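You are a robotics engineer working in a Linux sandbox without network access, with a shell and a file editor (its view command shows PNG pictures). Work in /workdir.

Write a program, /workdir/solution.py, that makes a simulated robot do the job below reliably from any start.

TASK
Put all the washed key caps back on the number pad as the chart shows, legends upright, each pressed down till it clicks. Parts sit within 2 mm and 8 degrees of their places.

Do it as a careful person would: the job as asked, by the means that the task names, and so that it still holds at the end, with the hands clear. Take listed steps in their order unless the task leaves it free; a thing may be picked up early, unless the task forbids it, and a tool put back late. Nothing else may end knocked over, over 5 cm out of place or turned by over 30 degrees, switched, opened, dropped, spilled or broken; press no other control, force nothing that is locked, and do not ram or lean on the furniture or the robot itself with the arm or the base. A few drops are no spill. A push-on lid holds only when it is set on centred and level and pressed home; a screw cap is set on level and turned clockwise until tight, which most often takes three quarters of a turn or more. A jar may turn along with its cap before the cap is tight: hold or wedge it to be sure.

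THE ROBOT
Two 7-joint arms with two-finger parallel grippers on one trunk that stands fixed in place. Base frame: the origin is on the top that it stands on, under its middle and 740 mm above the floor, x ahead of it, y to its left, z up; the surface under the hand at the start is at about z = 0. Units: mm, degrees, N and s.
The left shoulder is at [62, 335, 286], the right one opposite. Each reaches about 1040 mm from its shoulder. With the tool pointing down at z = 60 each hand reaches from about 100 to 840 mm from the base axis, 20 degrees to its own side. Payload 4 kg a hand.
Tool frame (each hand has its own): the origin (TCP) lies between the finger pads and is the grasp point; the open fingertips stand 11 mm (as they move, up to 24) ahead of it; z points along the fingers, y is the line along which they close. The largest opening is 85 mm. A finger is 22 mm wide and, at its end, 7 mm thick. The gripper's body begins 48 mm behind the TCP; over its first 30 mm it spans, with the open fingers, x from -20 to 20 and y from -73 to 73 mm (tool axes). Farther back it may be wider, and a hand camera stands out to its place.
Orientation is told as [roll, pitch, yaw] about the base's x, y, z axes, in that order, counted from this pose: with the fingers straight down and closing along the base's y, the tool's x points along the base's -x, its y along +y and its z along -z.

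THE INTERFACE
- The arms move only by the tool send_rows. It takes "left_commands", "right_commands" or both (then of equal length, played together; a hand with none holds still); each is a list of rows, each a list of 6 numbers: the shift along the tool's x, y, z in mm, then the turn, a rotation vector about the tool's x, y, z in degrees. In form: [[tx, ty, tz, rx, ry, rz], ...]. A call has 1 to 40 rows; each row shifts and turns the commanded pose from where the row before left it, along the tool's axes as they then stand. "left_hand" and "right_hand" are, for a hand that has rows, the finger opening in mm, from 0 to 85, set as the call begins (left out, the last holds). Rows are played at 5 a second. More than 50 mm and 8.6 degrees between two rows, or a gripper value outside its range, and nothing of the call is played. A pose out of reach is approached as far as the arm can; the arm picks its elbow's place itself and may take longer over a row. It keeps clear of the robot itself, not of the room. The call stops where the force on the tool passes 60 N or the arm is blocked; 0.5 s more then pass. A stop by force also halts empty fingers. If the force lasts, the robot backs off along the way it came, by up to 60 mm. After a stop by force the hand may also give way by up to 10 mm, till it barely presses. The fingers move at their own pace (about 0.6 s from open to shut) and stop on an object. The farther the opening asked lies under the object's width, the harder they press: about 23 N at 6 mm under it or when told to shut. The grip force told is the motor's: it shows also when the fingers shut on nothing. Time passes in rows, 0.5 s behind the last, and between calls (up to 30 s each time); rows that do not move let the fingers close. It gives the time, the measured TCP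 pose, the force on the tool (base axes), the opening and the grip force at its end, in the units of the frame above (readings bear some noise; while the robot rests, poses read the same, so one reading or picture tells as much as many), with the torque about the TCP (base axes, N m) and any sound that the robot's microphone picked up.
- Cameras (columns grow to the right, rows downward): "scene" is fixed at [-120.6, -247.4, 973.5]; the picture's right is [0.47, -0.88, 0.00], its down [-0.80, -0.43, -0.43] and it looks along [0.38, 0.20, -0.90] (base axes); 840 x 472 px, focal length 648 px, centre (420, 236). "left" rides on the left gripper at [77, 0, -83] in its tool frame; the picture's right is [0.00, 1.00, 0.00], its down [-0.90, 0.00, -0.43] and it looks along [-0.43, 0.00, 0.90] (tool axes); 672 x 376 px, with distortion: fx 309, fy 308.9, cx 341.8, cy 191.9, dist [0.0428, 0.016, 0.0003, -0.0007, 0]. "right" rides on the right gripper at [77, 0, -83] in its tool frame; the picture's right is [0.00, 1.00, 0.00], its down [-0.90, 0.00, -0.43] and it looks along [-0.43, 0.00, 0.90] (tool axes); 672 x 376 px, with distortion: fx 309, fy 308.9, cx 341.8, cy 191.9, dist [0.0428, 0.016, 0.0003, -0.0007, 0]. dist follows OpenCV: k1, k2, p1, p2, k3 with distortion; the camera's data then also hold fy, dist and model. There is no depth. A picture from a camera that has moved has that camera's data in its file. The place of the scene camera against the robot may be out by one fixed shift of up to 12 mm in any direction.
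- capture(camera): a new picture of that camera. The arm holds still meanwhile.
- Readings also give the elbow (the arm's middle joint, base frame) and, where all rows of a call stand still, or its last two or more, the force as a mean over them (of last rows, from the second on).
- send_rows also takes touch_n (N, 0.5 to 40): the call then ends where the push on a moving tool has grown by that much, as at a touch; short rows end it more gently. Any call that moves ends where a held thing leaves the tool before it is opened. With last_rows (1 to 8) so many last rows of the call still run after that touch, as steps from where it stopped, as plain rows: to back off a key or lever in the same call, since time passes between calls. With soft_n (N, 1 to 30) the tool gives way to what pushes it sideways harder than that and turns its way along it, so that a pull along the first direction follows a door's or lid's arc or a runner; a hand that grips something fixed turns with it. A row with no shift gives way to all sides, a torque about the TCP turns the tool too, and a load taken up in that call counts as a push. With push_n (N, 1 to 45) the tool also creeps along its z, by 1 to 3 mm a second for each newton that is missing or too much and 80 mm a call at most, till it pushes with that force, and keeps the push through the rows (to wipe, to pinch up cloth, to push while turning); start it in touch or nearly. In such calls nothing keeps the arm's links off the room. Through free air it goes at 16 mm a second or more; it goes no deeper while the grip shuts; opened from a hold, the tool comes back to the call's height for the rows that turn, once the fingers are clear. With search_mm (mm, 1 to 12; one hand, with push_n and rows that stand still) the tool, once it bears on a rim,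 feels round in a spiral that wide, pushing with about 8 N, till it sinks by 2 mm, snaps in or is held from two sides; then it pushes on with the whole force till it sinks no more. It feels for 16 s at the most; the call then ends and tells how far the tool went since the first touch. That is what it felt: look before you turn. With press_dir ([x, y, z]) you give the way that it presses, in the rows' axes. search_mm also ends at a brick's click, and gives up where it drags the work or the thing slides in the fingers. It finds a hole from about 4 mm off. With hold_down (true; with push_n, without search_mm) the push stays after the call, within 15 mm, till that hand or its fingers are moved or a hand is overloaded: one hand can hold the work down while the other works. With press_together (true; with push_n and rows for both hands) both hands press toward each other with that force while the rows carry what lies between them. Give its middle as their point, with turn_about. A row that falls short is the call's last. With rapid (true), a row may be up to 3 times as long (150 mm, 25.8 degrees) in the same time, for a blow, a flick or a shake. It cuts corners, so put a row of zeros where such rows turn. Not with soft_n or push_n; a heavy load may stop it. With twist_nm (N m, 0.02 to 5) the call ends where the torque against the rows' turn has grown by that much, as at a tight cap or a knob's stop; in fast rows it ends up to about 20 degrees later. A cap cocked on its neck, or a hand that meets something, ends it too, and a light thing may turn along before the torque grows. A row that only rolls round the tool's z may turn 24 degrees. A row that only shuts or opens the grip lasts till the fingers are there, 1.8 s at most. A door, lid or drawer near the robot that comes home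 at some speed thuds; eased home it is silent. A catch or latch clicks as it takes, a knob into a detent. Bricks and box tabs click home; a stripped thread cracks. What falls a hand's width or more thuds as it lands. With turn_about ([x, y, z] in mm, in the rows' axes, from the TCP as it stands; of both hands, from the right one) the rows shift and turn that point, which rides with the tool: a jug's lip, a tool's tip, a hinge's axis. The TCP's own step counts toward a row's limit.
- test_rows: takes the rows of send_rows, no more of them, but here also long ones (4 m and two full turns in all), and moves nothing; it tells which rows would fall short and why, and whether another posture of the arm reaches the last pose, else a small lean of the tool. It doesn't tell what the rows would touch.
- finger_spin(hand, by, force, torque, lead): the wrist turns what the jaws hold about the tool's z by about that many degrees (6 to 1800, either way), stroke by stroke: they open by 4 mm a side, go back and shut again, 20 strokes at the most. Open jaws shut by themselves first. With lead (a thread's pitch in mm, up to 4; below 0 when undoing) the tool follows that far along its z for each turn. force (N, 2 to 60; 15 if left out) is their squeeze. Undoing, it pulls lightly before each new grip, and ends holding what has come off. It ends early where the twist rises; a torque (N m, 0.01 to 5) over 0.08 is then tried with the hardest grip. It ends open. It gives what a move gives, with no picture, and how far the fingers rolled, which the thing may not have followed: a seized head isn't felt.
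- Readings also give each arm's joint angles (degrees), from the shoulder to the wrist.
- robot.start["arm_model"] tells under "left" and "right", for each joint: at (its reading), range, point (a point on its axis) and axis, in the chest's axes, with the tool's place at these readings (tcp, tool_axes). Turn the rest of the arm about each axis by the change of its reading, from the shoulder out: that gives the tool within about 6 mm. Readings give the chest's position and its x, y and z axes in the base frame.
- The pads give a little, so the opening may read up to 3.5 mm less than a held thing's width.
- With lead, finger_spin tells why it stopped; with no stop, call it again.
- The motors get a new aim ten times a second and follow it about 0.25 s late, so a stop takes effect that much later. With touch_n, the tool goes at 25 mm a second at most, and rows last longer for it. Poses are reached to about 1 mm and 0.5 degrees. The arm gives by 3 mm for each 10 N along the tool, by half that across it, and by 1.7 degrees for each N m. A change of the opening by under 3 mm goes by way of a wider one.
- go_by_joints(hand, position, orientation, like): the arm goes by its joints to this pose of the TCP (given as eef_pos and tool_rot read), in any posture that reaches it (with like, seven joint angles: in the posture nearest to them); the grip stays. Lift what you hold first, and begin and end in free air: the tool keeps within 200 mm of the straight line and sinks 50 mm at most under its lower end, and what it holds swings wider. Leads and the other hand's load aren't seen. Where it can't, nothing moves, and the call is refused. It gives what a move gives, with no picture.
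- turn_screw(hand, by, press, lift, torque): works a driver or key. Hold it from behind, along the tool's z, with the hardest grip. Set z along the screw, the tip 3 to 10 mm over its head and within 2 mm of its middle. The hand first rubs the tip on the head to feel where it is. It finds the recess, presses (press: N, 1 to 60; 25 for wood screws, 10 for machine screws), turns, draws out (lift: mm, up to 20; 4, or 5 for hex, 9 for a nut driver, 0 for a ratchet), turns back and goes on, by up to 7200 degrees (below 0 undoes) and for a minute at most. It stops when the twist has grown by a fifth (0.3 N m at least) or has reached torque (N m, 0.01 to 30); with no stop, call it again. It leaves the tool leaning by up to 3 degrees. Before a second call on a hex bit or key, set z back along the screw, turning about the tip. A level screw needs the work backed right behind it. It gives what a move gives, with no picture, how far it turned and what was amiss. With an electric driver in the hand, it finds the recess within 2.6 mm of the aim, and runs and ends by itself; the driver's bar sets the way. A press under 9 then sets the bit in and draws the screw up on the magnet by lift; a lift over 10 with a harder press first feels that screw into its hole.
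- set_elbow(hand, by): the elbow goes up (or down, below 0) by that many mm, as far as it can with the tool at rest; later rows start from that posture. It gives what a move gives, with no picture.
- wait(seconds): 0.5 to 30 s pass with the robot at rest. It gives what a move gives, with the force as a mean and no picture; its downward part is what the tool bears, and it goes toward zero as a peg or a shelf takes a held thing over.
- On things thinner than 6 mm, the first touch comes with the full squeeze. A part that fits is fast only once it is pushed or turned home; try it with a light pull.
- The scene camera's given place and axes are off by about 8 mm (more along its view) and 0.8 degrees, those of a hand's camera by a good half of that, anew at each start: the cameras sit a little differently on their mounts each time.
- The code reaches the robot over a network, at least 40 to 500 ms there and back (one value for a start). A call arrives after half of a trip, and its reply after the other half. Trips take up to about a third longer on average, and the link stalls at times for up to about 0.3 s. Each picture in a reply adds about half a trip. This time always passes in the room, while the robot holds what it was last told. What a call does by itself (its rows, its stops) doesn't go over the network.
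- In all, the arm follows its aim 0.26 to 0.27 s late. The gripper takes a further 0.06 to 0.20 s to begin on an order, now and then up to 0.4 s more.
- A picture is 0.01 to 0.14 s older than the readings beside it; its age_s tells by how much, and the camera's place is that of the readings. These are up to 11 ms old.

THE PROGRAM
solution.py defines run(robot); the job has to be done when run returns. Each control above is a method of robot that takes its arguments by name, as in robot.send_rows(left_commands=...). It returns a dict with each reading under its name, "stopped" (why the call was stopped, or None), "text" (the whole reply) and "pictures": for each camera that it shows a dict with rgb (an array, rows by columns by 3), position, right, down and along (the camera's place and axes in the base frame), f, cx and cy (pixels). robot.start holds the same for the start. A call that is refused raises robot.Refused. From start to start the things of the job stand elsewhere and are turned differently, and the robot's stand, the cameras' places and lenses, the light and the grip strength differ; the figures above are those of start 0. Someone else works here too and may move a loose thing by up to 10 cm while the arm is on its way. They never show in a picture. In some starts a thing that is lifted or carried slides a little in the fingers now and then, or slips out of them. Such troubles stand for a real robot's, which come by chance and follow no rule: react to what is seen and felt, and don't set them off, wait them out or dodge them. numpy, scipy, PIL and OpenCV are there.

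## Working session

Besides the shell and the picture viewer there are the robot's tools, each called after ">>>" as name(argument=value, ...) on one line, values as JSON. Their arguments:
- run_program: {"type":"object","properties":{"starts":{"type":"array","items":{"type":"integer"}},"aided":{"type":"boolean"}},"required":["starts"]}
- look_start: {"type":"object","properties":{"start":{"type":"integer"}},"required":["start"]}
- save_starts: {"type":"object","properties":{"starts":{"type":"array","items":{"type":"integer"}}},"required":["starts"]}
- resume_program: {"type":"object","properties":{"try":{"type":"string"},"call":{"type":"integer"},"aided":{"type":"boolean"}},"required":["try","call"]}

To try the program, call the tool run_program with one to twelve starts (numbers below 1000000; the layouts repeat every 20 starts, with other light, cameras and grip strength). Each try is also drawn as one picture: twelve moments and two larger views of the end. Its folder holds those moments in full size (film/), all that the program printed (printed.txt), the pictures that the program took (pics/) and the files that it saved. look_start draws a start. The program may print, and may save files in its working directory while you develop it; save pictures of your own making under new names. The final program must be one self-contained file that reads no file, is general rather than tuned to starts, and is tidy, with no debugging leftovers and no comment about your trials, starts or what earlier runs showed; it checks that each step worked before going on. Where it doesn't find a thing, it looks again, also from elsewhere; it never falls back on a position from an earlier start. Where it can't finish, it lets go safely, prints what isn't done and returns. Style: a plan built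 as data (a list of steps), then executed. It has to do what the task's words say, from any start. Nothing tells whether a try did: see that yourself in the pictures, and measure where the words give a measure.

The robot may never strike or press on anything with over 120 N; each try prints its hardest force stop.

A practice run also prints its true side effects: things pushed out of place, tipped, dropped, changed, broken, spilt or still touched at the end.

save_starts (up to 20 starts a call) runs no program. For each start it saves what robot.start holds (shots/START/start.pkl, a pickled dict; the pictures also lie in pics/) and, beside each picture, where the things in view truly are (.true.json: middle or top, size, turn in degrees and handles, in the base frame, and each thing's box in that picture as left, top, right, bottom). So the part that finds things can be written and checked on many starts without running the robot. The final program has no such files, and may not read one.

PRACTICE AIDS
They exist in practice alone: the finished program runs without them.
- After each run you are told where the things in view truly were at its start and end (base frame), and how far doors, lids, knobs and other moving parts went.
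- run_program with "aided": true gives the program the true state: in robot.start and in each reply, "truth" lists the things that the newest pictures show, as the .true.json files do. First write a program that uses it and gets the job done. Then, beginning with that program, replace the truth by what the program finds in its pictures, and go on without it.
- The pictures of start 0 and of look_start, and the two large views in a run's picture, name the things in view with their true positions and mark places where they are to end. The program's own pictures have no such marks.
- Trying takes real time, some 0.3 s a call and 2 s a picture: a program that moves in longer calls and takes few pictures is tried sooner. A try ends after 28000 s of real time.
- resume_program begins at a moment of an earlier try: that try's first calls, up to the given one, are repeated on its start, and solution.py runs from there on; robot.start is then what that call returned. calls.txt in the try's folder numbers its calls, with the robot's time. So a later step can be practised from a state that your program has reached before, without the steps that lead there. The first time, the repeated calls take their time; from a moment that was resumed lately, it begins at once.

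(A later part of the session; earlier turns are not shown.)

View /workdir/v/a.png

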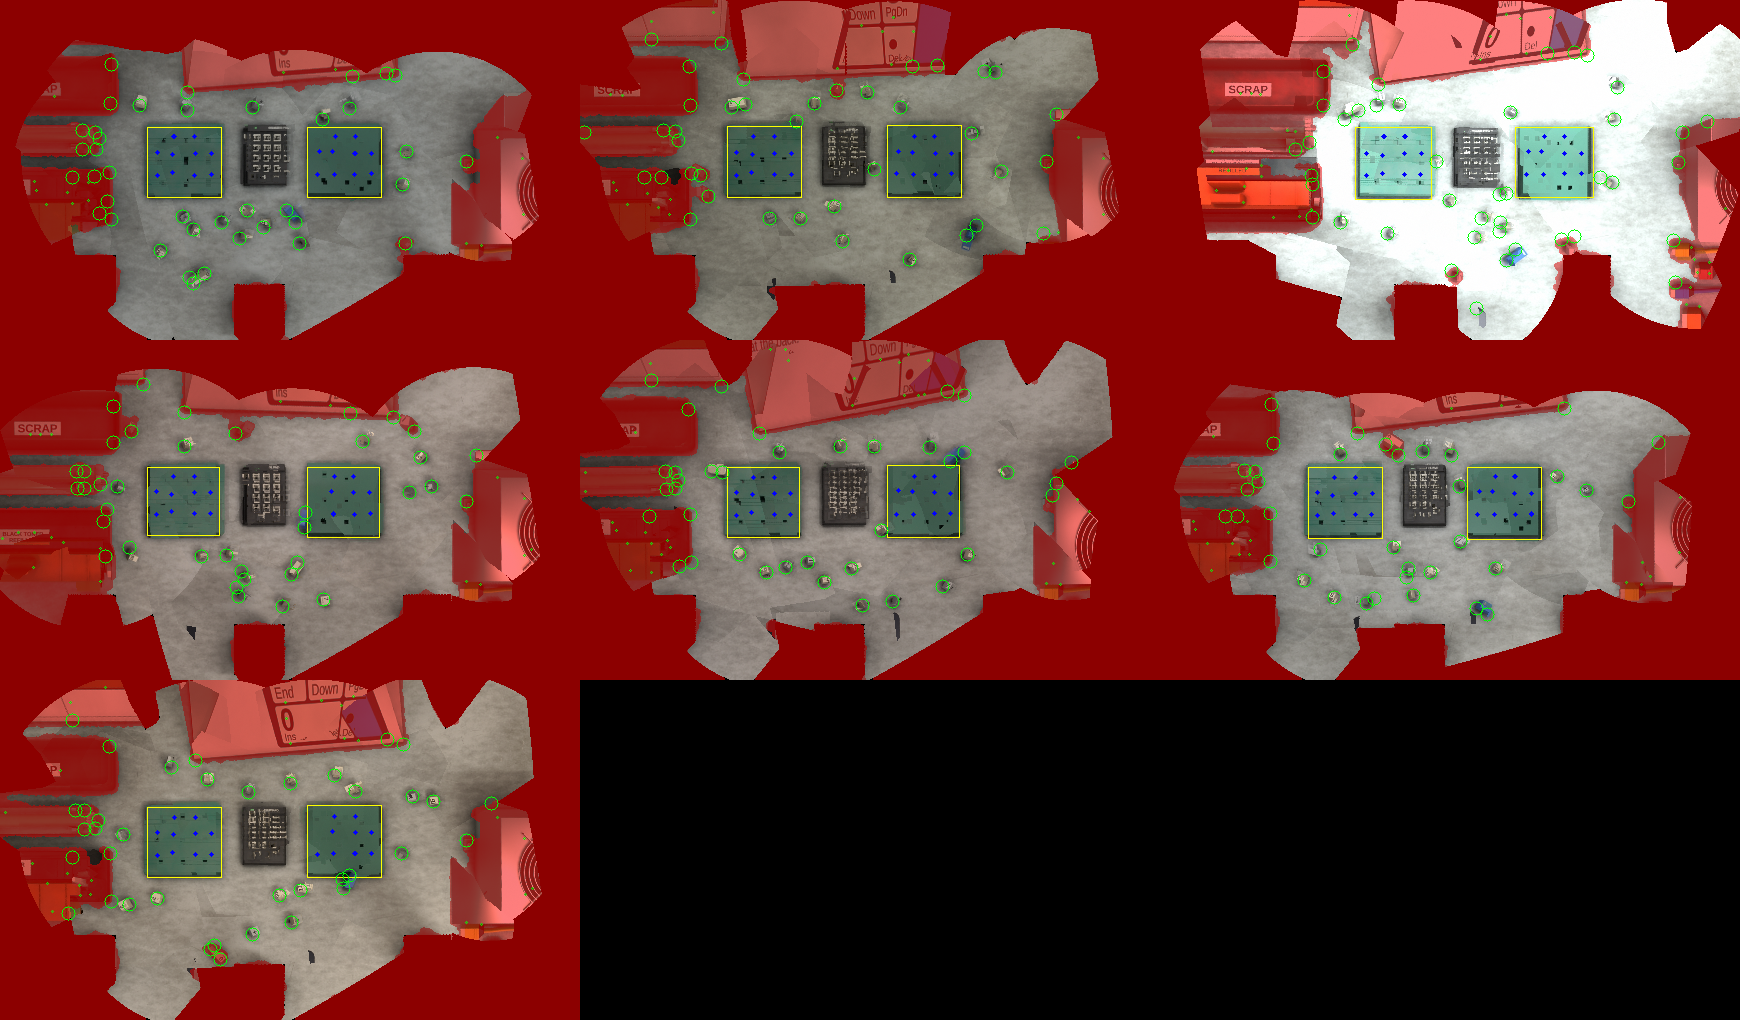

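```bash
cd /workdir && cat build.sh && wc -l parts/* mains/* && cat parts/00_head.py parts/05_keys.py parts/10_geom.py
```

```text
#!/bin/bash
# usage: build.sh [main file]   (dev build)
cd /workdir; cat parts/*.py mains/dev.py > core.py; cat core.py $1 > solution.py; python3 -m py_compile solution.py
   17 parts/00_head.py
   20 parts/05_keys.py
   95 parts/10_geom.py
  149 parts/20_view.py
  105 parts/30_pad.py
  268 parts/40_cap.py
  109 parts/50_table.py
  159 parts/60_arm.py
  149 parts/70_room.py
   97 parts/80_job.py
   44 parts/95_data.py
   19 mains/collect.py
   24 mains/dev.py
   56 mains/exp1.py
   34 mains/kin.py
 1345 total
"""Put the washed key caps back on the number pad.

Units are mm, degrees and N. Poses are 4 x 4 matrices, in the base frame unless
their name says otherwise. A cap's frame has its origin in the middle of its
bounding box, x to the right of the legend, y up the legend and z out of its top.
"""
import base64
import itertools
import zlib
from dataclasses import dataclass, field, replace
from functools import cache, cached_property

import cv2
import numpy as np
from scipy.optimize import least_squares
from scipy.spatial.transform import Rotation


# ---------------------------------------------------------------- the chart

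@dataclass(frozen=True)
class Key:
    column: float
    row: float          # counted from the back, where the green lamp is
    colour: str = "cream"
    shape: str = "square"


KEYS = {
    "Num Lock": Key(0, 0, "grey"), "/": Key(1, 0, "grey"),
    "*": Key(2, 0, "grey"), "Back": Key(3, 0, "grey"),
    "7": Key(0, 1), "8": Key(1, 1), "9": Key(2, 1), "-": Key(3, 1, "grey"),
    "4": Key(0, 2), "5": Key(1, 2), "6": Key(2, 2), "+": Key(3, 2, "grey"),
    "1": Key(0, 3), "2": Key(1, 3), "3": Key(2, 3), "Enter": Key(3, 3.5, "blue", "tall"),
    "0": Key(0.5, 4, shape="wide"), "Del": Key(2, 4),
}


# ---------------------------------------------------------------- geometry

X, Y, Z = np.eye(3)
TOOL_DOWN = np.diag([-1.0, 1.0, -1.0])


class Trouble(Exception):
    """A step did not work out; the caller may look again and retry."""


def unit(v):
    return v / np.maximum(np.linalg.norm(v, axis=-1, keepdims=True), 1e-9)


def turn(axis, degrees):
    """Rotation matrices about one axis, for one angle or an array of them."""
    return Rotation.from_rotvec(np.multiply.outer(degrees, axis), degrees=True).as_matrix()


def pose(rotation=np.eye(3), position=(0, 0, 0)):
    rotation, position = np.asarray(rotation), np.asarray(position)
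    out = np.zeros(np.broadcast_shapes(rotation.shape[:-2], position.shape[:-1]) + (4, 4))
    out[..., :3, :3], out[..., :3, 3], out[..., 3, 3] = rotation, position, 1
    return out


def twist(six):
    """The pose made by a shift and a rotation vector."""
    six = np.asarray(six, float)
    return pose(Rotation.from_rotvec(six[..., 3:], degrees=True).as_matrix(), six[..., :3])


def untwist(T):
    spin = Rotation.from_matrix(T[..., :3, :3]).as_rotvec(degrees=True)
    return np.concatenate([T[..., :3, 3], spin], -1)


def inverse(T):
    return np.linalg.inv(T)


def apply(T, points):
    return points @ np.swapaxes(T[..., :3, :3], -1, -2) + T[..., None, :3, 3]


def shifted(T, by):
    return pose(position=by) @ T


def angle_between(a, b):
    return np.degrees(np.arccos(np.clip(np.sum(unit(a) * unit(b), -1), -1, 1)))


def tilt_of(T):
    return angle_between(T[..., :3, 2], Z)


def wrap(degrees):
    return (degrees + 180) % 360 - 180


def grid(*axes):
    """Every combination of the given values, one a row."""
    return np.stack(np.meshgrid(*axes, indexing="ij"), -1).reshape(-1, len(axes)).astype(float)


def tool_down(position, yaw):
    return pose(turn(Z, yaw) @ TOOL_DOWN, position)



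@dataclass
class Box:
    pose: np.ndarray
    half: np.ndarray

    def local(self, points):
        return (points - self.pose[:3, 3]) @ self.pose[:3, :3]

    def distance(self, points):
        beyond = np.abs(self.local(points)) - self.half
        return np.linalg.norm(np.maximum(beyond, 0), axis=-1) + np.minimum(beyond.max(-1), 0)

    def aside(self, points):
        """The distance seen from above, for a level box."""
        return (np.abs(self.local(points)) - self.half)[..., :2].max(-1)

    def corners(self):
        return apply(self.pose, grid((-1, 1), (-1, 1), (-1, 1)) * self.half)


def box(frame, low, high):
    low, high = np.array(low, float), np.array(high, float)
    return Box(frame @ pose(position=(low + high) / 2), (high - low) / 2)
```

```bash
cd /workdir && cat parts/20_view.py parts/30_pad.py
```

```text
# ---------------------------------------------------------------- pictures

DIRECTIONS = 12


class View:
    """A picture and the camera that took it."""

    def __init__(self, picture, correction=np.eye(4)):
        self.rgb = picture["rgb"].astype(np.float32)
        self.gray = self.rgb.mean(2)
        axes = np.column_stack([picture["right"], picture["down"], picture["along"]])
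        self.given = pose(Rotation.from_matrix(axes).as_matrix(), picture["position"])
        self.pose = self.given @ correction
        self.focal = np.array([picture["f"], picture.get("fy", picture["f"])])
        self.centre = np.array([picture["cx"], picture["cy"]])
        self.lens = picture.get("dist", np.zeros(5))
        self.covered = np.zeros(self.gray.shape, np.uint8)

    @property
    def eye(self):
        return self.pose[:3, 3]

    def project(self, points):
        q = (points - self.eye) @ self.pose[:3, :3]
        depth = np.maximum(q[..., 2], 1.0)
        x, y = np.clip(q[..., 0] / depth, -3, 3), np.clip(q[..., 1] / depth, -3, 3)
        k1, k2, p1, p2, k3 = self.lens
        r2 = x * x + y * y
        gain = 1 + r2 * (k1 + r2 * (k2 + r2 * k3))
        u = x * gain + 2 * p1 * x * y + p2 * (r2 + 2 * x * x)
        v = y * gain + 2 * p2 * x * y + p1 * (r2 + 2 * y * y)
        return np.stack([u, v], -1) * self.focal + self.centre

    def scale(self, points):
        """Pixels for each mm, at the points."""
        return self.focal[0] / np.maximum((points - self.eye) @ self.pose[:3, 2], 1.0)

    def outline(self, corners):
        return cv2.convexHull(np.int32(np.rint(self.project(corners))))

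    def cover(self, corners):
        """Marks what a convex thing with these corners hides."""
        if ((corners - self.eye) @ self.pose[:3, 2]).min() > 15:
            cv2.fillConvexPoly(self.covered, self.outline(corners), 1)

    def clear(self, pixels):
        """Whether the pixels lie well inside the picture and are not covered."""
        last = np.subtract(self.gray.shape[::-1], 1)
        index = np.clip(np.rint(pixels), 0, last).astype(int)
        return np.all((index > 2) & (index < last - 2), -1) & (self.covered[index[..., 1], index[..., 0]] == 0)

    def overlooks(self, points):
        """Whether the points show in the picture, and from well above."""
        sight = self.eye - points
        return self.clear(self.project(points)) & (np.linalg.norm(sight[..., :2], axis=-1) < 1.3 * sight[..., 2])

    def sample(self, points, image=None):
        """The picture's values at a two-dimensional array of points in the room."""
        return pixel_values(self.gray if image is None else image, self.project(points))

    @cached_property
    def slopes(self):
        """The products xx, xy and yy of the picture's slopes, relative to its brightness."""
        tones = cv2.GaussianBlur(np.log(self.rgb + 25), None, 0.8)
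        dx, dy = (cv2.Sobel(tones, cv2.CV_32F, k, 1 - k) / 8 for k in (1, 0))
        return [cv2.GaussianBlur(part.mean(2), None, 0.5) for part in (dx * dx, dx * dy, dy * dy)]

    @cached_property
    def edges(self):
        """For each direction and pixel, how clearly an edge with that normal passes, from 0 to 255."""
        xx, xy, yy = self.slopes
        angles = np.linspace(0, 2 * np.pi, DIRECTIONS, endpoint=False, dtype=np.float32)[:, None, None]
        energy = xx + yy + 1e-12
        aligned = np.maximum(((xx - yy) * np.cos(angles) + 2 * xy * np.sin(angles)) / energy, 0) ** 2
        return (255 * aligned * energy / (energy + 0.018 ** 2)).astype(np.uint8)


def pixel_values(image, pixels):
    return cv2.remap(image, pixels.astype(np.float32), None, cv2.INTER_CUBIC,
                     borderMode=cv2.BORDER_REPLICATE)


def edge_profiles(view, image, points, outward, along, reach):
    """How the picture changes across model edges, every quarter of a pixel.

    Gives the edges' pixels, their normals in the picture, the offsets along these
    and the fall of the picture's value at each offset.
    """
    pixels = view.project(points)
    tangent = unit(view.project(points + 0.1 * along) - pixels)
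    normal = tangent[:, ::-1] * [-1, 1]
    side = np.sum((view.project(points + 0.1 * outward) - pixels) * normal, 1)
    normal *= np.where(side < 0, -1, 1)[:, None]
    steps = np.arange(-reach - 0.75, reach + 0.76, 0.25)
    line = pixels[:, None] + steps[:, None] * normal[:, None]
    values = np.mean([pixel_values(image, line + k * tangent[:, None]) for k in (-1, 0, 1)], 0)
    return pixels, normal, steps[3:-3], values[:, :-6] - values[:, 6:]


def peak_offsets(steps, strength):
    """Where each row peaks, to a fraction of a step, and how high; 0 for a peak at its end."""
    best = strength.argmax(1)
    index, rows = np.clip(best, 1, len(steps) - 2), np.arange(len(strength))
    a, b, c = (strength[rows, index + k] for k in (-1, 0, 1))
    fraction = np.clip(0.5 * (a - c) / np.minimum(a - 2 * b + c, -1e-6), -1, 1)
    return steps[index] + fraction * (steps[1] - steps[0]), b * (best == index)


@dataclass
class Marks:
    """Points of a thing, and for each a line in a picture on which it was seen to lie."""
    view: View
    local: np.ndarray
    pixels: np.ndarray
    normals: np.ndarray
    weights: np.ndarray

    def misses(self, placed):
        return np.sum((self.view.project(apply(placed, self.local)) - self.pixels) * self.normals, -1)


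def align(measure, placed, prior, reaches):
    """Fits a pose to the marks that measure(pose, reach) finds within each reach in turn.

    prior(poses) gives further errors, each in units of its spread.
    """
    probes = twist(np.vstack([np.zeros(6), 0.01 * np.eye(6)]))
    for reach in reaches:
        found = measure(placed, reach)
        weights = np.concatenate([marks.weights for marks in found])
        for _ in range(3):
            errors = np.hstack([marks.misses(placed @ probes) for marks in found] + [prior(placed @ probes)])
            miss, slope = errors[0], (errors[1:] - errors[0]) / 0.01
            trust = np.ones(len(miss))
            trust[:len(weights)] = 2 * weights / (1 + (miss[:len(weights)] / (0.3 + reach / 2)) ** 2)
            step = np.linalg.solve(slope * trust @ slope.T + 0.02 * np.eye(6), slope * trust @ miss)
            placed = placed @ twist(-step)
    return placed


def near_pose(expected, spread, axes=np.eye(3)):
    """A prior that holds a pose near the expected one, with spreads along and about the given axes."""
    def prior(placed):
        change = pose(placed[..., :3, :3] @ expected[:3, :3].T, placed[..., :3, 3] - expected[:3, 3])
        return untwist(change) @ np.kron(np.eye(2), axes) / spread
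    return prior

# ---------------------------------------------------------------- the pad

PITCH = 19.05
RIM = 5.9           # half the width of a seat's white rim
RIM_HEIGHT = 15.5   # the pad's frame lies on the rims, in the middle of the seats
PAD_LOW, PAD_HIGH = (-45, -56, -RIM_HEIGHT), (45, 64, 1.5)
PLATE_TOP = -2.5
LAMP_BAR = 50
LOW_THINGS = 27     # no mat, loose cap or seated cap stands higher
SEATS = {name: np.array([(key.column - 1.5) * PITCH, (2 - key.row) * PITCH, 0])
         for name, key in KEYS.items()}
SIDES = np.array([X, Y, -X, -Y])


def spot_pad(view, near, radius):
    """The pad's pose, roughly, from the pattern of its light rims on a dark plate."""
    span = np.arange(-radius - 70, radius + 70.1)
    points = np.stack([*np.meshgrid(span + near[0], span + near[1]),
                       np.full((len(span),) * 2, RIM_HEIGHT)], -1)
    plan = np.log(np.maximum(view.sample(points), 0) + 10)
    plan[~view.clear(view.project(points))] = np.median(plan)
    local = np.stack(np.meshgrid(*[np.arange(-70, 70.1)] * 2), -1)
    off = np.min([np.abs(local - seat[:2]).max(-1) for seat in SEATS.values()], 0)
    plate = np.maximum(np.abs(local[..., 0]) - 40, np.abs(local[..., 1] - 4) - 56)
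    pattern = np.where(plate < 0, np.exp(-((off - 4.9) / 1.6) ** 2), 0.0)
    pattern[plate < 0] -= pattern[plate < 0].mean()
    pattern[(plate > 8) & (plate < 13)] = 0.1
    pattern[plate < 0] -= pattern.sum() / np.sum(plate < 0)
    best = (-np.inf, None)
    for yaw in range(0, 360, 3):
        spin = cv2.getRotationMatrix2D((70, 70), -yaw, 1)
        turned = cv2.warpAffine(pattern.astype(np.float32), spin, (141, 141))
        _, score, _, (i, j) = cv2.minMaxLoc(cv2.matchTemplate(plan, turned, cv2.TM_CCOEFF_NORMED))
        if score > best[0]:
            best = score, pose(turn(Z, yaw), points[j + 70, i + 70])
    return best


def rim_edges(view, pad, names, reach):
    """Measures those outer edges of the seats' rims that stand against the dark plate."""
    seat, side, step = grid(range(len(names)), range(4), (-3.5, 0, 3.5)).T
    outward = SIDES[side.astype(int)]
    along = np.cross(Z, outward)
    local = np.array([SEATS[name] for name in names])[seat.astype(int)]
    local = local + RIM * outward + step[:, None] * along
    points, outward, along = apply(pad, local), outward @ pad[:3, :3].T, along @ pad[:3, :3].T
    pixels, normal, steps, fall = edge_profiles(view, view.gray, points, outward, along, reach)
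    offset, strength = peak_offsets(steps, fall)
    wanted = (np.sum((view.eye - points) * outward, 1) < 0) & view.clear(pixels)
    good = wanted & (strength > max(12, 0.3 * np.percentile(strength, 75)))
    return local[good], (pixels + offset[:, None] * normal)[good], normal[good]


def fit_pad(views, pad, names, reaches, free_camera=False):
    """Fits the pad's pose to the rims; with free_camera also the camera's place on its mount.

    Gives the pad, the camera's correction and how many edges agree with them in each view.
    """
    start = [view.pose for view in views]
    free = np.arange(11) if free_camera else np.array([0, 1, 3, 10])
    prior = np.array([30, 30, 2, 30, 6, 6, 8, 1, 1, 1, 1])

    def unpack(some):
        values = np.zeros(11)
        values[free] = some
        for view, camera in zip(views, start):
            view.pose = camera @ twist(values[4:10])
        return pad @ pose(turn(Z, values[3]), values[:3]), values

    def errors(some, edges):
        placed, values = unpack(some)
        return [np.sum((view.project(apply(placed, local)) - pixels) * normal, 1) + values[10]
                for view, (local, pixels, normal) in zip(views, edges)]

    some = np.zeros(len(free))
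    for reach in reaches:
        placed, _ = unpack(some)
        edges = [rim_edges(view, placed, names, reach) for view in views]
        some = least_squares(lambda s: np.concatenate(errors(s, edges) + [0.3 * s / prior[free]]),
                             some, loss="soft_l1", f_scale=0.3).x
    agreeing = [int(np.sum(np.abs(e) < 0.8)) for e in errors(some, edges)]
    placed, values = unpack(some)
    return placed, twist(values[4:10]), agreeing


def calibrate_camera(views, near):
    """The pad's pose and the error in a hand camera's given place, from views all round the pad."""
    seats = np.array(list(SEATS.values()))
    spotted = [spot_pad(view, near, 35) for view in views]
    guess = max(spotted, key=lambda found: found[0])[1]
    seen = [view.project(apply(placed, seats)) for view, (_, placed) in zip(views, spotted)]

    def errors(values):
        placed = apply(guess @ pose(turn(Z, values[2]), [*values[:2], 0]), seats)
        for view in views:
            view.pose = view.given @ twist([*values[3:], 0, 0, 0])
        return np.ravel([view.project(placed) - pixels for view, pixels in zip(views, seen)])

    rough = least_squares(errors, np.zeros(6), loss="soft_l1", f_scale=1.5).x
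    errors(rough)
    guess = guess @ pose(turn(Z, rough[2]), [*rough[:2], 0])
    pad, correction, agreeing = fit_pad(views, guess, list(KEYS), (5, 4, 3, 2, 1.5, 1.5), True)
    return pad, twist([*rough[3:], 0, 0, 0]) @ correction, agreeing
```

```bash
cd /workdir && cat parts/40_cap.py parts/50_table.py
```

```text
# ---------------------------------------------------------------- the caps

CAP_TOP = 9.0
SKIRT = -1.0        # the height of the body's lower face in the cap's frame
SKIRT_HALF, TOP_HALF, STEM_HALF = 9.0, 7.8, 3.5
ROUNDING = 0.2      # edges show this far inside their faces' planes
LEGEND_SCALE = 3


class Solid:
    """A block with a rectangular top and bottom."""

    def __init__(self, low_half, high_half, low, high):
        signs = np.array([(1, -1), (1, 1), (-1, 1), (-1, -1)])
        self.corners = np.vstack([np.column_stack([signs * low_half, [low] * 4]),
                                  np.column_stack([signs * high_half, [high] * 4])])
        self.faces = np.array([[i, (i + 1) % 4, (i + 1) % 4 + 4, i + 4] for i in range(4)]
                              + [[4, 5, 6, 7], [3, 2, 1, 0]])
        a, b, c, _ = self.corners[self.faces.T]
        self.normals = unit(np.cross(b - a, c - b))
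        self.offsets = np.sum(self.normals * a, 1)

    def distance(self, points):
        return (points @ self.normals.T - self.offsets).max(-1)

    def hides(self, points, eyes):
        """For each eye and point, whether the block lies between them."""
        start = points @ self.normals.T - self.offsets + 2 * ROUNDING
        rate = (eyes[..., None, :] - points) @ self.normals.T
        at = -start / np.where(np.abs(rate) < 1e-9, 1e-9, rate)
        return np.where(rate < 0, at, 0).max(-1) < np.where(rate < 0, 1, at).min(-1)

    def edges(self, spacing, faces):
        """Points along the edges of some faces, with each edge's direction and both its normals."""
        for i, j in itertools.combinations(range(6), 2):
            ends = np.intersect1d(self.faces[i], self.faces[j])
            if len(ends) == 2 and i in faces and j in faces:
                a, b = self.corners[ends]
                length = np.linalg.norm(b - a)
                count = round((length - 2) / spacing)
                for step in 1 + (np.arange(count) + 0.5) * (length - 2) / count:
                    yield a + step * unit(b - a), unit(b - a), self.normals[i], self.normals[j]


class Shape:
    """A cap's body and stem."""

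    def __init__(self, name, extra):
        self.name = name
        self.half, self.top_half = SKIRT_HALF + np.array(extra), TOP_HALF + np.array(extra)
        self.body = Solid(self.half, self.top_half, SKIRT, CAP_TOP)
        self.stem = Solid([STEM_HALF] * 2, [STEM_HALF] * 2, -CAP_TOP, SKIRT)
        self.corners = np.vstack([self.body.corners, self.stem.corners[:4]])
        edges = [*self.body.edges(2.2, range(6)), *self.stem.edges(2.2, (0, 1, 2, 3, 5))]
        self.points, self.along, self.left, self.right = map(np.array, zip(*edges))
        self.points -= ROUNDING * (self.left + self.right)
        self.symmetry = 2 if any(extra) else 4
        x, y = (np.arange(-n, n + 1) / LEGEND_SCALE for n in np.floor((self.top_half - 0.6) * LEGEND_SCALE))
        self.face = np.stack([*np.meshgrid(x, -y), np.full((len(y), len(x)), CAP_TOP)], -1)

    def visible(self, eyes):
        """Which edge points show from eyes in the cap's frame."""
        sight = unit(eyes[..., None, :] - self.points)
        facing = np.maximum(np.sum(sight * self.left, -1), np.sum(sight * self.right, -1)) > 0.12
        return facing & ~self.body.hides(self.points, eyes) & ~self.stem.hides(self.points, eyes)

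    def rests(self):
        """The turns in which it can lie on a level surface, all but for their yaw."""
        side = 90 + np.degrees(np.arctan2(SKIRT_HALF - TOP_HALF, CAP_TOP - SKIRT))
        out = [np.eye(3), turn(X, 180)]
        for axis, half in list(zip((Y, X), self.half))[:4 // self.symmetry]:
            out += [turn(axis, np.degrees(np.arctan2(SKIRT + CAP_TOP - 0.4, half - STEM_HALF + 0.3))), turn(axis, side)]
        return np.array(out)

    def turns(self, step):
        """Its resting turns at every yaw that makes a difference."""
        return np.concatenate([turn(Z, np.arange(0, 360 / (self.symmetry if i < 2 else 1), step)) @ rest
                               for i, rest in enumerate(self.rests())])

    def height(self, rotations):
        """How high its middle lies over the surface that it rests on."""
        return -(rotations[..., 2, :] @ self.corners.T).min(-1)


SHAPES = {name: Shape(name, extra) for name, extra in
          (("square", (0, 0)), ("wide", (PITCH / 2, 0)), ("tall", (0, PITCH / 2)))}


@dataclass(eq=False)
class Cap:
    """A cap as it was seen. Its name, and with it the way its legend points, may be unknown."""
    shape: Shape
    pose: np.ndarray
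    name: str = None
    match: float = 0.0      # how well the legend matches
    share: float = 0.0      # how much of its edges the pictures bear out
    score: float = 0.0      # all the evidence, to compare guesses

    @property
    def centre(self):
        return self.pose[:3, 3]

    @property
    def sure(self):
        return (self.name is not None and self.share > 0.3) or (self.score > 7 and self.share > 0.5)


def edge_pixels(view, shape, placed):
    """For poses of a cap: its edge points' pixels, direction numbers and lengths as seen."""
    points = apply(placed, shape.points)
    pixels = view.project(points)
    step = view.project(apply(placed, shape.points + shape.along)) - pixels
    direction = np.rint(np.arctan2(step[..., 0], -step[..., 1]) / np.pi * DIRECTIONS).astype(int) % DIRECTIONS
    shows = shape.visible(apply(inverse(placed), view.eye[None])[..., 0, :]) & view.clear(pixels)
    return pixels, direction, shows * np.minimum(np.linalg.norm(step, axis=-1) / view.scale(points), 1)


def search_cap(views, shape, rotations, places, resting=True):
    """For each turn, its best score and pose; resting places lie under the cap, others in its middle."""
    lifts = np.outer(shape.height(rotations) * resting, Z)
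    middle = places.mean(0) + lifts
    total = np.zeros((len(rotations), len(places)), np.float32)
    for view in views:
        pixels, direction, length = edge_pixels(view, shape, pose(rotations, middle))
        shifts = view.project(places + lifts[:, None]) - view.project(middle[:, None])
        reach = int(np.abs(shifts).max()) + 2
        if reach > 150 or not length.any():
            continue
        low = np.floor(pixels[length > 0].min(0)).astype(int) - reach
        size = np.ceil(pixels[length > 0].max(0)).astype(int) + reach + 1 - low
        cut = np.float32([[1, 0, -low[0]], [0, 1, -low[1]]])
        maps = np.array([cv2.GaussianBlur(np.float32(cv2.warpAffine(plane, cut, size)) / 255 - 0.2, None,
                                          0.55 * view.scale(middle[0])) for plane in view.edges])
        windows = np.lib.stride_tricks.sliding_window_view(maps, (2 * reach + 1,) * 2, (1, 2))
        corner = np.rint(pixels).astype(int) - low - reach
        for i, shown in enumerate(length > 0):
            stack = windows[direction[i, shown], corner[i, shown, 1], corner[i, shown, 0]]
            scores = np.tensordot(np.float32(length[i, shown]), stack, 1)
            total[i] += pixel_values(scores, shifts[i][None] + reach)[0]
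    return total.max(1) / len(views), pose(rotations, places[total.argmax(1)] + lifts)


def edge_marks(view, shape, placed, reach):
    """Measures a cap's edges within reach (mm) of where the pose puts them."""
    shows = shape.visible(apply(inverse(placed), view.eye[None])[0])
    reach = np.clip(round(reach * view.scale(placed[:3, 3]) * 4) / 4, 1.25, 10)
    outward, along = (part @ placed[:3, :3].T for part in (shape.left + shape.right, shape.along))
    pixels, normals, steps, fall = edge_profiles(view, view.rgb, apply(placed, shape.points), outward, along, reach)
    change = np.sqrt(np.mean(fall ** 2, -1)) / (pixel_values(view.gray, pixels[:, None]) + 25)
    offset, strength = peak_offsets(steps, change * np.exp(-0.3 * (steps / reach) ** 2))
    weights = shows * view.clear(pixels) * strength / (strength + 0.04)
    return Marks(view, shape.points, pixels + offset[:, None] * normals, normals, weights)


# ---------------------------------------------------------------- the legends

@cache
def legends():
    """For each cap, where its top is lighter (above 0) or darker than its ground."""
    ink = np.frombuffer(zlib.decompress(base64.b64decode(LEGEND_INK)), np.uint8).astype(np.float32) / 7
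    out = {}
    for name, key in KEYS.items():
        rows, columns, _ = SHAPES[key.shape].face.shape
        out[name] = ink[:rows * columns].reshape(rows, columns) * (1 if key.colour == "blue" else -1)
        ink = ink[rows * columns:]
    return out


def strokes(image):
    """What is left of a picture of a cap's top when broad shadows are taken out."""
    return image - cv2.GaussianBlur(image, None, 1.3 * LEGEND_SCALE, borderType=cv2.BORDER_REFLECT)


def top_face(view, shape, placed):
    """A cap's top as the picture shows it, its blur along x and y, and how squarely it is seen."""
    points = apply(placed, shape.face.reshape(-1, 3)).reshape(shape.face.shape)
    pixels = view.project(points)
    stretch = np.array([np.linalg.norm(np.diff(pixels, axis=k), axis=-1).mean() for k in (1, 0)])
    blur = np.sqrt(np.clip((0.75 / (stretch + 1e-6)) ** 2 - 1.1, 0.1, 50))
    facing = unit(view.eye - points.mean((0, 1))) @ placed[:3, 2]
    return pixel_values(view.gray, pixels), blur, max(facing - 0.3, 0) * (view.clear(pixels).mean() > 0.85)


def read_legend(views, cap):
    """The cap with its name and its true turn, if its legend is plain; also how well its top shows."""
    options = [(name, quarter) for name, key in KEYS.items() for quarter in range(4)
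               if np.rot90(legends()[name], quarter).shape == cap.shape.face.shape[:2]]
    total, shown = np.zeros(len(options)), 0.0
    for view in views:
        face, blur, weight = top_face(view, cap.shape, cap.pose)
        if weight > 0:
            shown += weight
            face = np.pad(strokes(np.log(np.maximum(face[2:-2, 2:-2], 0) + 10)), 4)
            for i, (name, quarter) in enumerate(options):
                ink = cv2.GaussianBlur(np.rot90(legends()[name], quarter).copy(), None, blur[0], sigmaY=blur[1])
                total[i] += weight * cv2.matchTemplate(face, np.pad(strokes(ink[2:-2, 2:-2]), 2), cv2.TM_CCOEFF_NORMED).max()
    second, best = np.argsort(total)[-2:]
    match, margin = np.array([total[best], total[best] - total[second]]) / max(shown, 1e-6)
    if match < 0.7 or margin < 0.25 * (1 - match) + 0.01 or shown < 0.15:
        return replace(cap, name=None, match=match), shown
    name, quarter = options[best]
    return Cap(SHAPES[KEYS[name].shape], cap.pose @ pose(turn(Z, 90 * quarter)), name, match), shown


def legend_marks(view, name, placed):
    """Measures where the strokes of a legend lie, from the shades along them."""
    shape = SHAPES[KEYS[name].shape]
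    _, blur, weight = top_face(view, shape, placed)
    ink = cv2.GaussianBlur(legends()[name], None, blur[0], sigmaY=blur[1])
    near = cv2.dilate(np.abs(ink), np.ones((3, 3))) > 0.15
    near[[0, 1, -2, -1]] = near[:, [0, 1, -2, -1]] = False
    local, ink = shape.face[near], ink[near]
    pixels = view.project(apply(placed, local))
    shade, *around = pixel_values(view.gray, pixels + np.array([(0, 0), *np.eye(2), *-np.eye(2)])[:, None] / 2)
    slope = np.subtract(around[:2], around[2:]).T
    light = np.column_stack([np.ones(len(ink)), local[:, :2], local[:, :2] ** 2])
    terms = np.hstack([light, ink[:, None] * light[:, :3]])
    expected, blank = (part @ np.linalg.lstsq(part, shade, rcond=None)[0] for part in (terms, light))
    size = np.linalg.norm(slope, axis=1) + 1e-3
    offset = np.clip((expected - shade) / size, -2, 2)
    likeness = np.std(expected - blank) / (np.std(shade - blank) + 1e-3)
    weights = 30 * weight * (likeness > 0.5) * view.clear(pixels) * size ** 2 / np.sum(size ** 2)
    return Marks(view, local, pixels + offset[:, None] * unit(slope), unit(slope), weights)


def fit_cap(views, cap, spread=(30, 30, 30, 30, 30, 30), axes=np.eye(3), reaches=(1.5, 1.0, 0.6, 0.4)):
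    """Fits the cap's pose to its edges and its legend, and weighs the evidence for it."""
    def measure(placed, reach):
        marks = [edge_marks(view, cap.shape, placed, reach) for view in views]
        return marks + [legend_marks(view, cap.name, placed) for view in views if cap.name]

    start = cap.pose
    placed = align(measure, start, near_pose(start, spread, axes), reaches)
    cap, shown = read_legend(views, replace(cap, pose=placed))
    if cap.name:
        prior = near_pose(start @ inverse(placed) @ cap.pose, spread, axes)
        cap.pose = align(measure, cap.pose, prior, (0.6, 0.4))
    found = whole = 1e-6
    for view in views:
        pixels, direction, length = edge_pixels(view, cap.shape, cap.pose)
        column, row = np.rint(pixels[length > 0]).astype(int).T
        found += length[length > 0] @ view.edges[direction[length > 0], row, column] / 255
        whole += length.sum()
    cap.share = found / (whole + 1e-3)
    cap.score = (found - 0.3 * whole) / len(views) + 30 * (cap.match - 0.65) * min(2 * shown / len(views), 1)
    return cap


def distinct(shape, scores, poses, count):
    """The best few poses that differ clearly from each other."""
    chosen = []
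    for placed in poses[np.argsort(-scores)[:150]]:
        corners = apply(placed, shape.corners)
        if all(np.linalg.norm(corners[:, None] - other, axis=-1).min(1).max() > 4 for _, other in chosen):
            chosen.append((placed, corners))
    return [placed for placed, _ in chosen[:count]]


def locate_cap(views, places, guesses=3, step=6):
    """The cap that best explains the pictures, resting on one of the places."""
    found = []
    for shape in (SHAPES["square"], SHAPES["wide"]):
        scores, poses = search_cap(views, shape, shape.turns(step), places)
        found += [fit_cap(views, Cap(shape, placed), (3, 3, 2, 3, 3, 10))
                  for placed in distinct(shape, scores, poses, guesses)]
    return max(found, key=lambda cap: cap.score)


# ---------------------------------------------------------------- the table

CELL = 2.0
ORIGIN = np.array([-60.0, -760.0])
CELLS = grid(range(380), range(700)).reshape(380, 700, 2) * CELL + ORIGIN
MAT_HEIGHT = 14.0


def at_height(cells, height):
    return np.concatenate([cells, np.full(cells.shape[:-1] + (1,), height)], -1)


def cell_values(plan, points):
    index = np.clip(np.rint((points[..., :2] - ORIGIN) / CELL), 0, np.subtract(plan.shape, 1)).astype(int)
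    return plan[index[..., 0], index[..., 1]]


def disc(radius):
    return cv2.getStructuringElement(cv2.MORPH_ELLIPSE, (2 * round(radius / CELL) + 1,) * 2)


def depth_inside(mask):
    return cv2.distanceTransform(np.uint8(mask), cv2.DIST_L2, 5) * CELL


def from_above(views, height, image_of, share, cells=CELLS):
    """Lays a picture made from each view on the level plane at that height.

    Gives for each cell the value that this share of the views stay under, or NaN if none sees it.
    """
    points, layers = at_height(cells, height), []
    for view in views:
        layer = view.sample(points, np.float32(image_of(view)))
        layer[~view.overlooks(points)] = np.nan
        layers.append(layer)
    index = np.rint(np.maximum(np.isfinite(layers).sum(0) - 1, 0) * share).astype(int)
    return np.take_along_axis(np.sort(layers, 0), index[None], 0)[0]


def peaks(plan, radius, least):
    return (plan == cv2.dilate(plan, disc(radius))) & (plan > least)


def greenness(view):
    red, green, blue = cv2.split(cv2.GaussianBlur(view.rgb, None, 0.7) + 10)
    return np.log(green / np.maximum(red, 0.9 * blue))


def find_mats(views):
    """The green drying mats, and the places on them that lie farthest from holes and edges."""
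    green = np.uint8(from_above(views, MAT_HEIGHT, greenness, 0.2) > 0.12)
    solid = cv2.morphologyEx(cv2.morphologyEx(green, cv2.MORPH_CLOSE, disc(8)), cv2.MORPH_OPEN, disc(22))
    count, labels = cv2.connectedComponents(solid)
    mats = []
    for label in range(1, count):
        centre, size, angle = cv2.minAreaRect(np.float32(CELLS[labels == label]))
        half = np.array([size[0] + CELL, size[1] + CELL, MAT_HEIGHT]) / 2
        mats.append(Box(pose(turn(Z, angle), [*centre, MAT_HEIGHT / 2]), half))
    shade = from_above(views, MAT_HEIGHT, lambda view: view.gray / cv2.medianBlur(np.uint8(view.gray) | 1, 31), 0.3)
    room = cv2.GaussianBlur(depth_inside(green & solid & (shade > 0.62)), None, 1)
    return mats, at_height(CELLS[peaks(room, 16, 15)], MAT_HEIGHT)


def find_blobs(views, pad, cells=CELLS):
    """Places off the pad where the pictures show edges in more than one direction, as at a cap."""
    def cornerness(view):
        xx, xy, yy = view.slopes
        wanted = np.uint8((greenness(view) < 0.08) & (view.covered == 0))
        cv2.fillConvexPoly(wanted, view.outline(pad.corners()), 0)
        weight = cv2.erode(wanted, np.ones((3, 3))) * (xx + yy) / ((xx + yy) ** 2 + 0.045 ** 4)
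        blur = 5 * view.focal[0] / max(view.eye[2] - 13, 130)
        xx, xy, yy = (cv2.GaussianBlur(part * weight, None, blur) for part in (xx, xy, yy))
        return (xx + yy) / 2 - np.hypot((xx - yy) / 2, xy)

    plan = cv2.GaussianBlur(np.nan_to_num(from_above(views, 13, cornerness, 0.6, cells)), None, 1)
    found = peaks(plan, 10, 0.055)
    return at_height(cells[found], 13)[np.argsort(-plan[found])]


def find_floor(views, low_things):
    """The cells that bear the given low things, or the bare table round them: grained, but without edges."""
    def grain(view):
        tones = np.log(view.gray + 25)
        fine = cv2.GaussianBlur(tones, None, 1.0) - cv2.GaussianBlur(tones, None, 2.0)
        return cv2.GaussianBlur(np.abs(fine), None, 3)

    aside = np.min([thing.aside(at_height(CELLS, 0)) for thing in low_things], 0)
    ring = (aside > 15) & (aside < 60)
    edges = from_above(views, 0, lambda v: cv2.dilate(np.sqrt(v.slopes[0] + v.slopes[2]), np.ones((3, 3))), 0.6)
    grains = from_above(views, 0, grain, 0.5)
    glare = from_above(views, 0, lambda view: view.gray, 0.6) > 235
    bare = (edges < 0.018 + 1.2 * np.nanmedian(edges[ring])) & (glare | (grains > 0.4 * np.nanmedian(grains[ring])))
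    _, labels = cv2.connectedComponents(cv2.morphologyEx(np.uint8(bare), cv2.MORPH_OPEN, disc(4)), connectivity=4)
    return np.isin(labels, labels[(aside < 20) & (labels > 0)]) | (aside < 14)


def without_specks(floor):
    """The floor with the gaps filled that caps and shadows leave in it."""
    floor = cv2.morphologyEx(np.uint8(floor), cv2.MORPH_CLOSE, disc(6))
    _, gaps, sizes, _ = cv2.connectedComponentsWithStats(1 - floor, connectivity=4)
    return (floor > 0) | (sizes[gaps, cv2.CC_STAT_AREA] * CELL ** 2 < 6000)


def standing_free(floor, points):
    """For each point, the share of its surroundings that is floor."""
    ring = turn(Z, np.arange(0, 360, 15)) @ (30 * X)
    return cell_values(floor, points[..., None, :] + ring).mean(-1)
```

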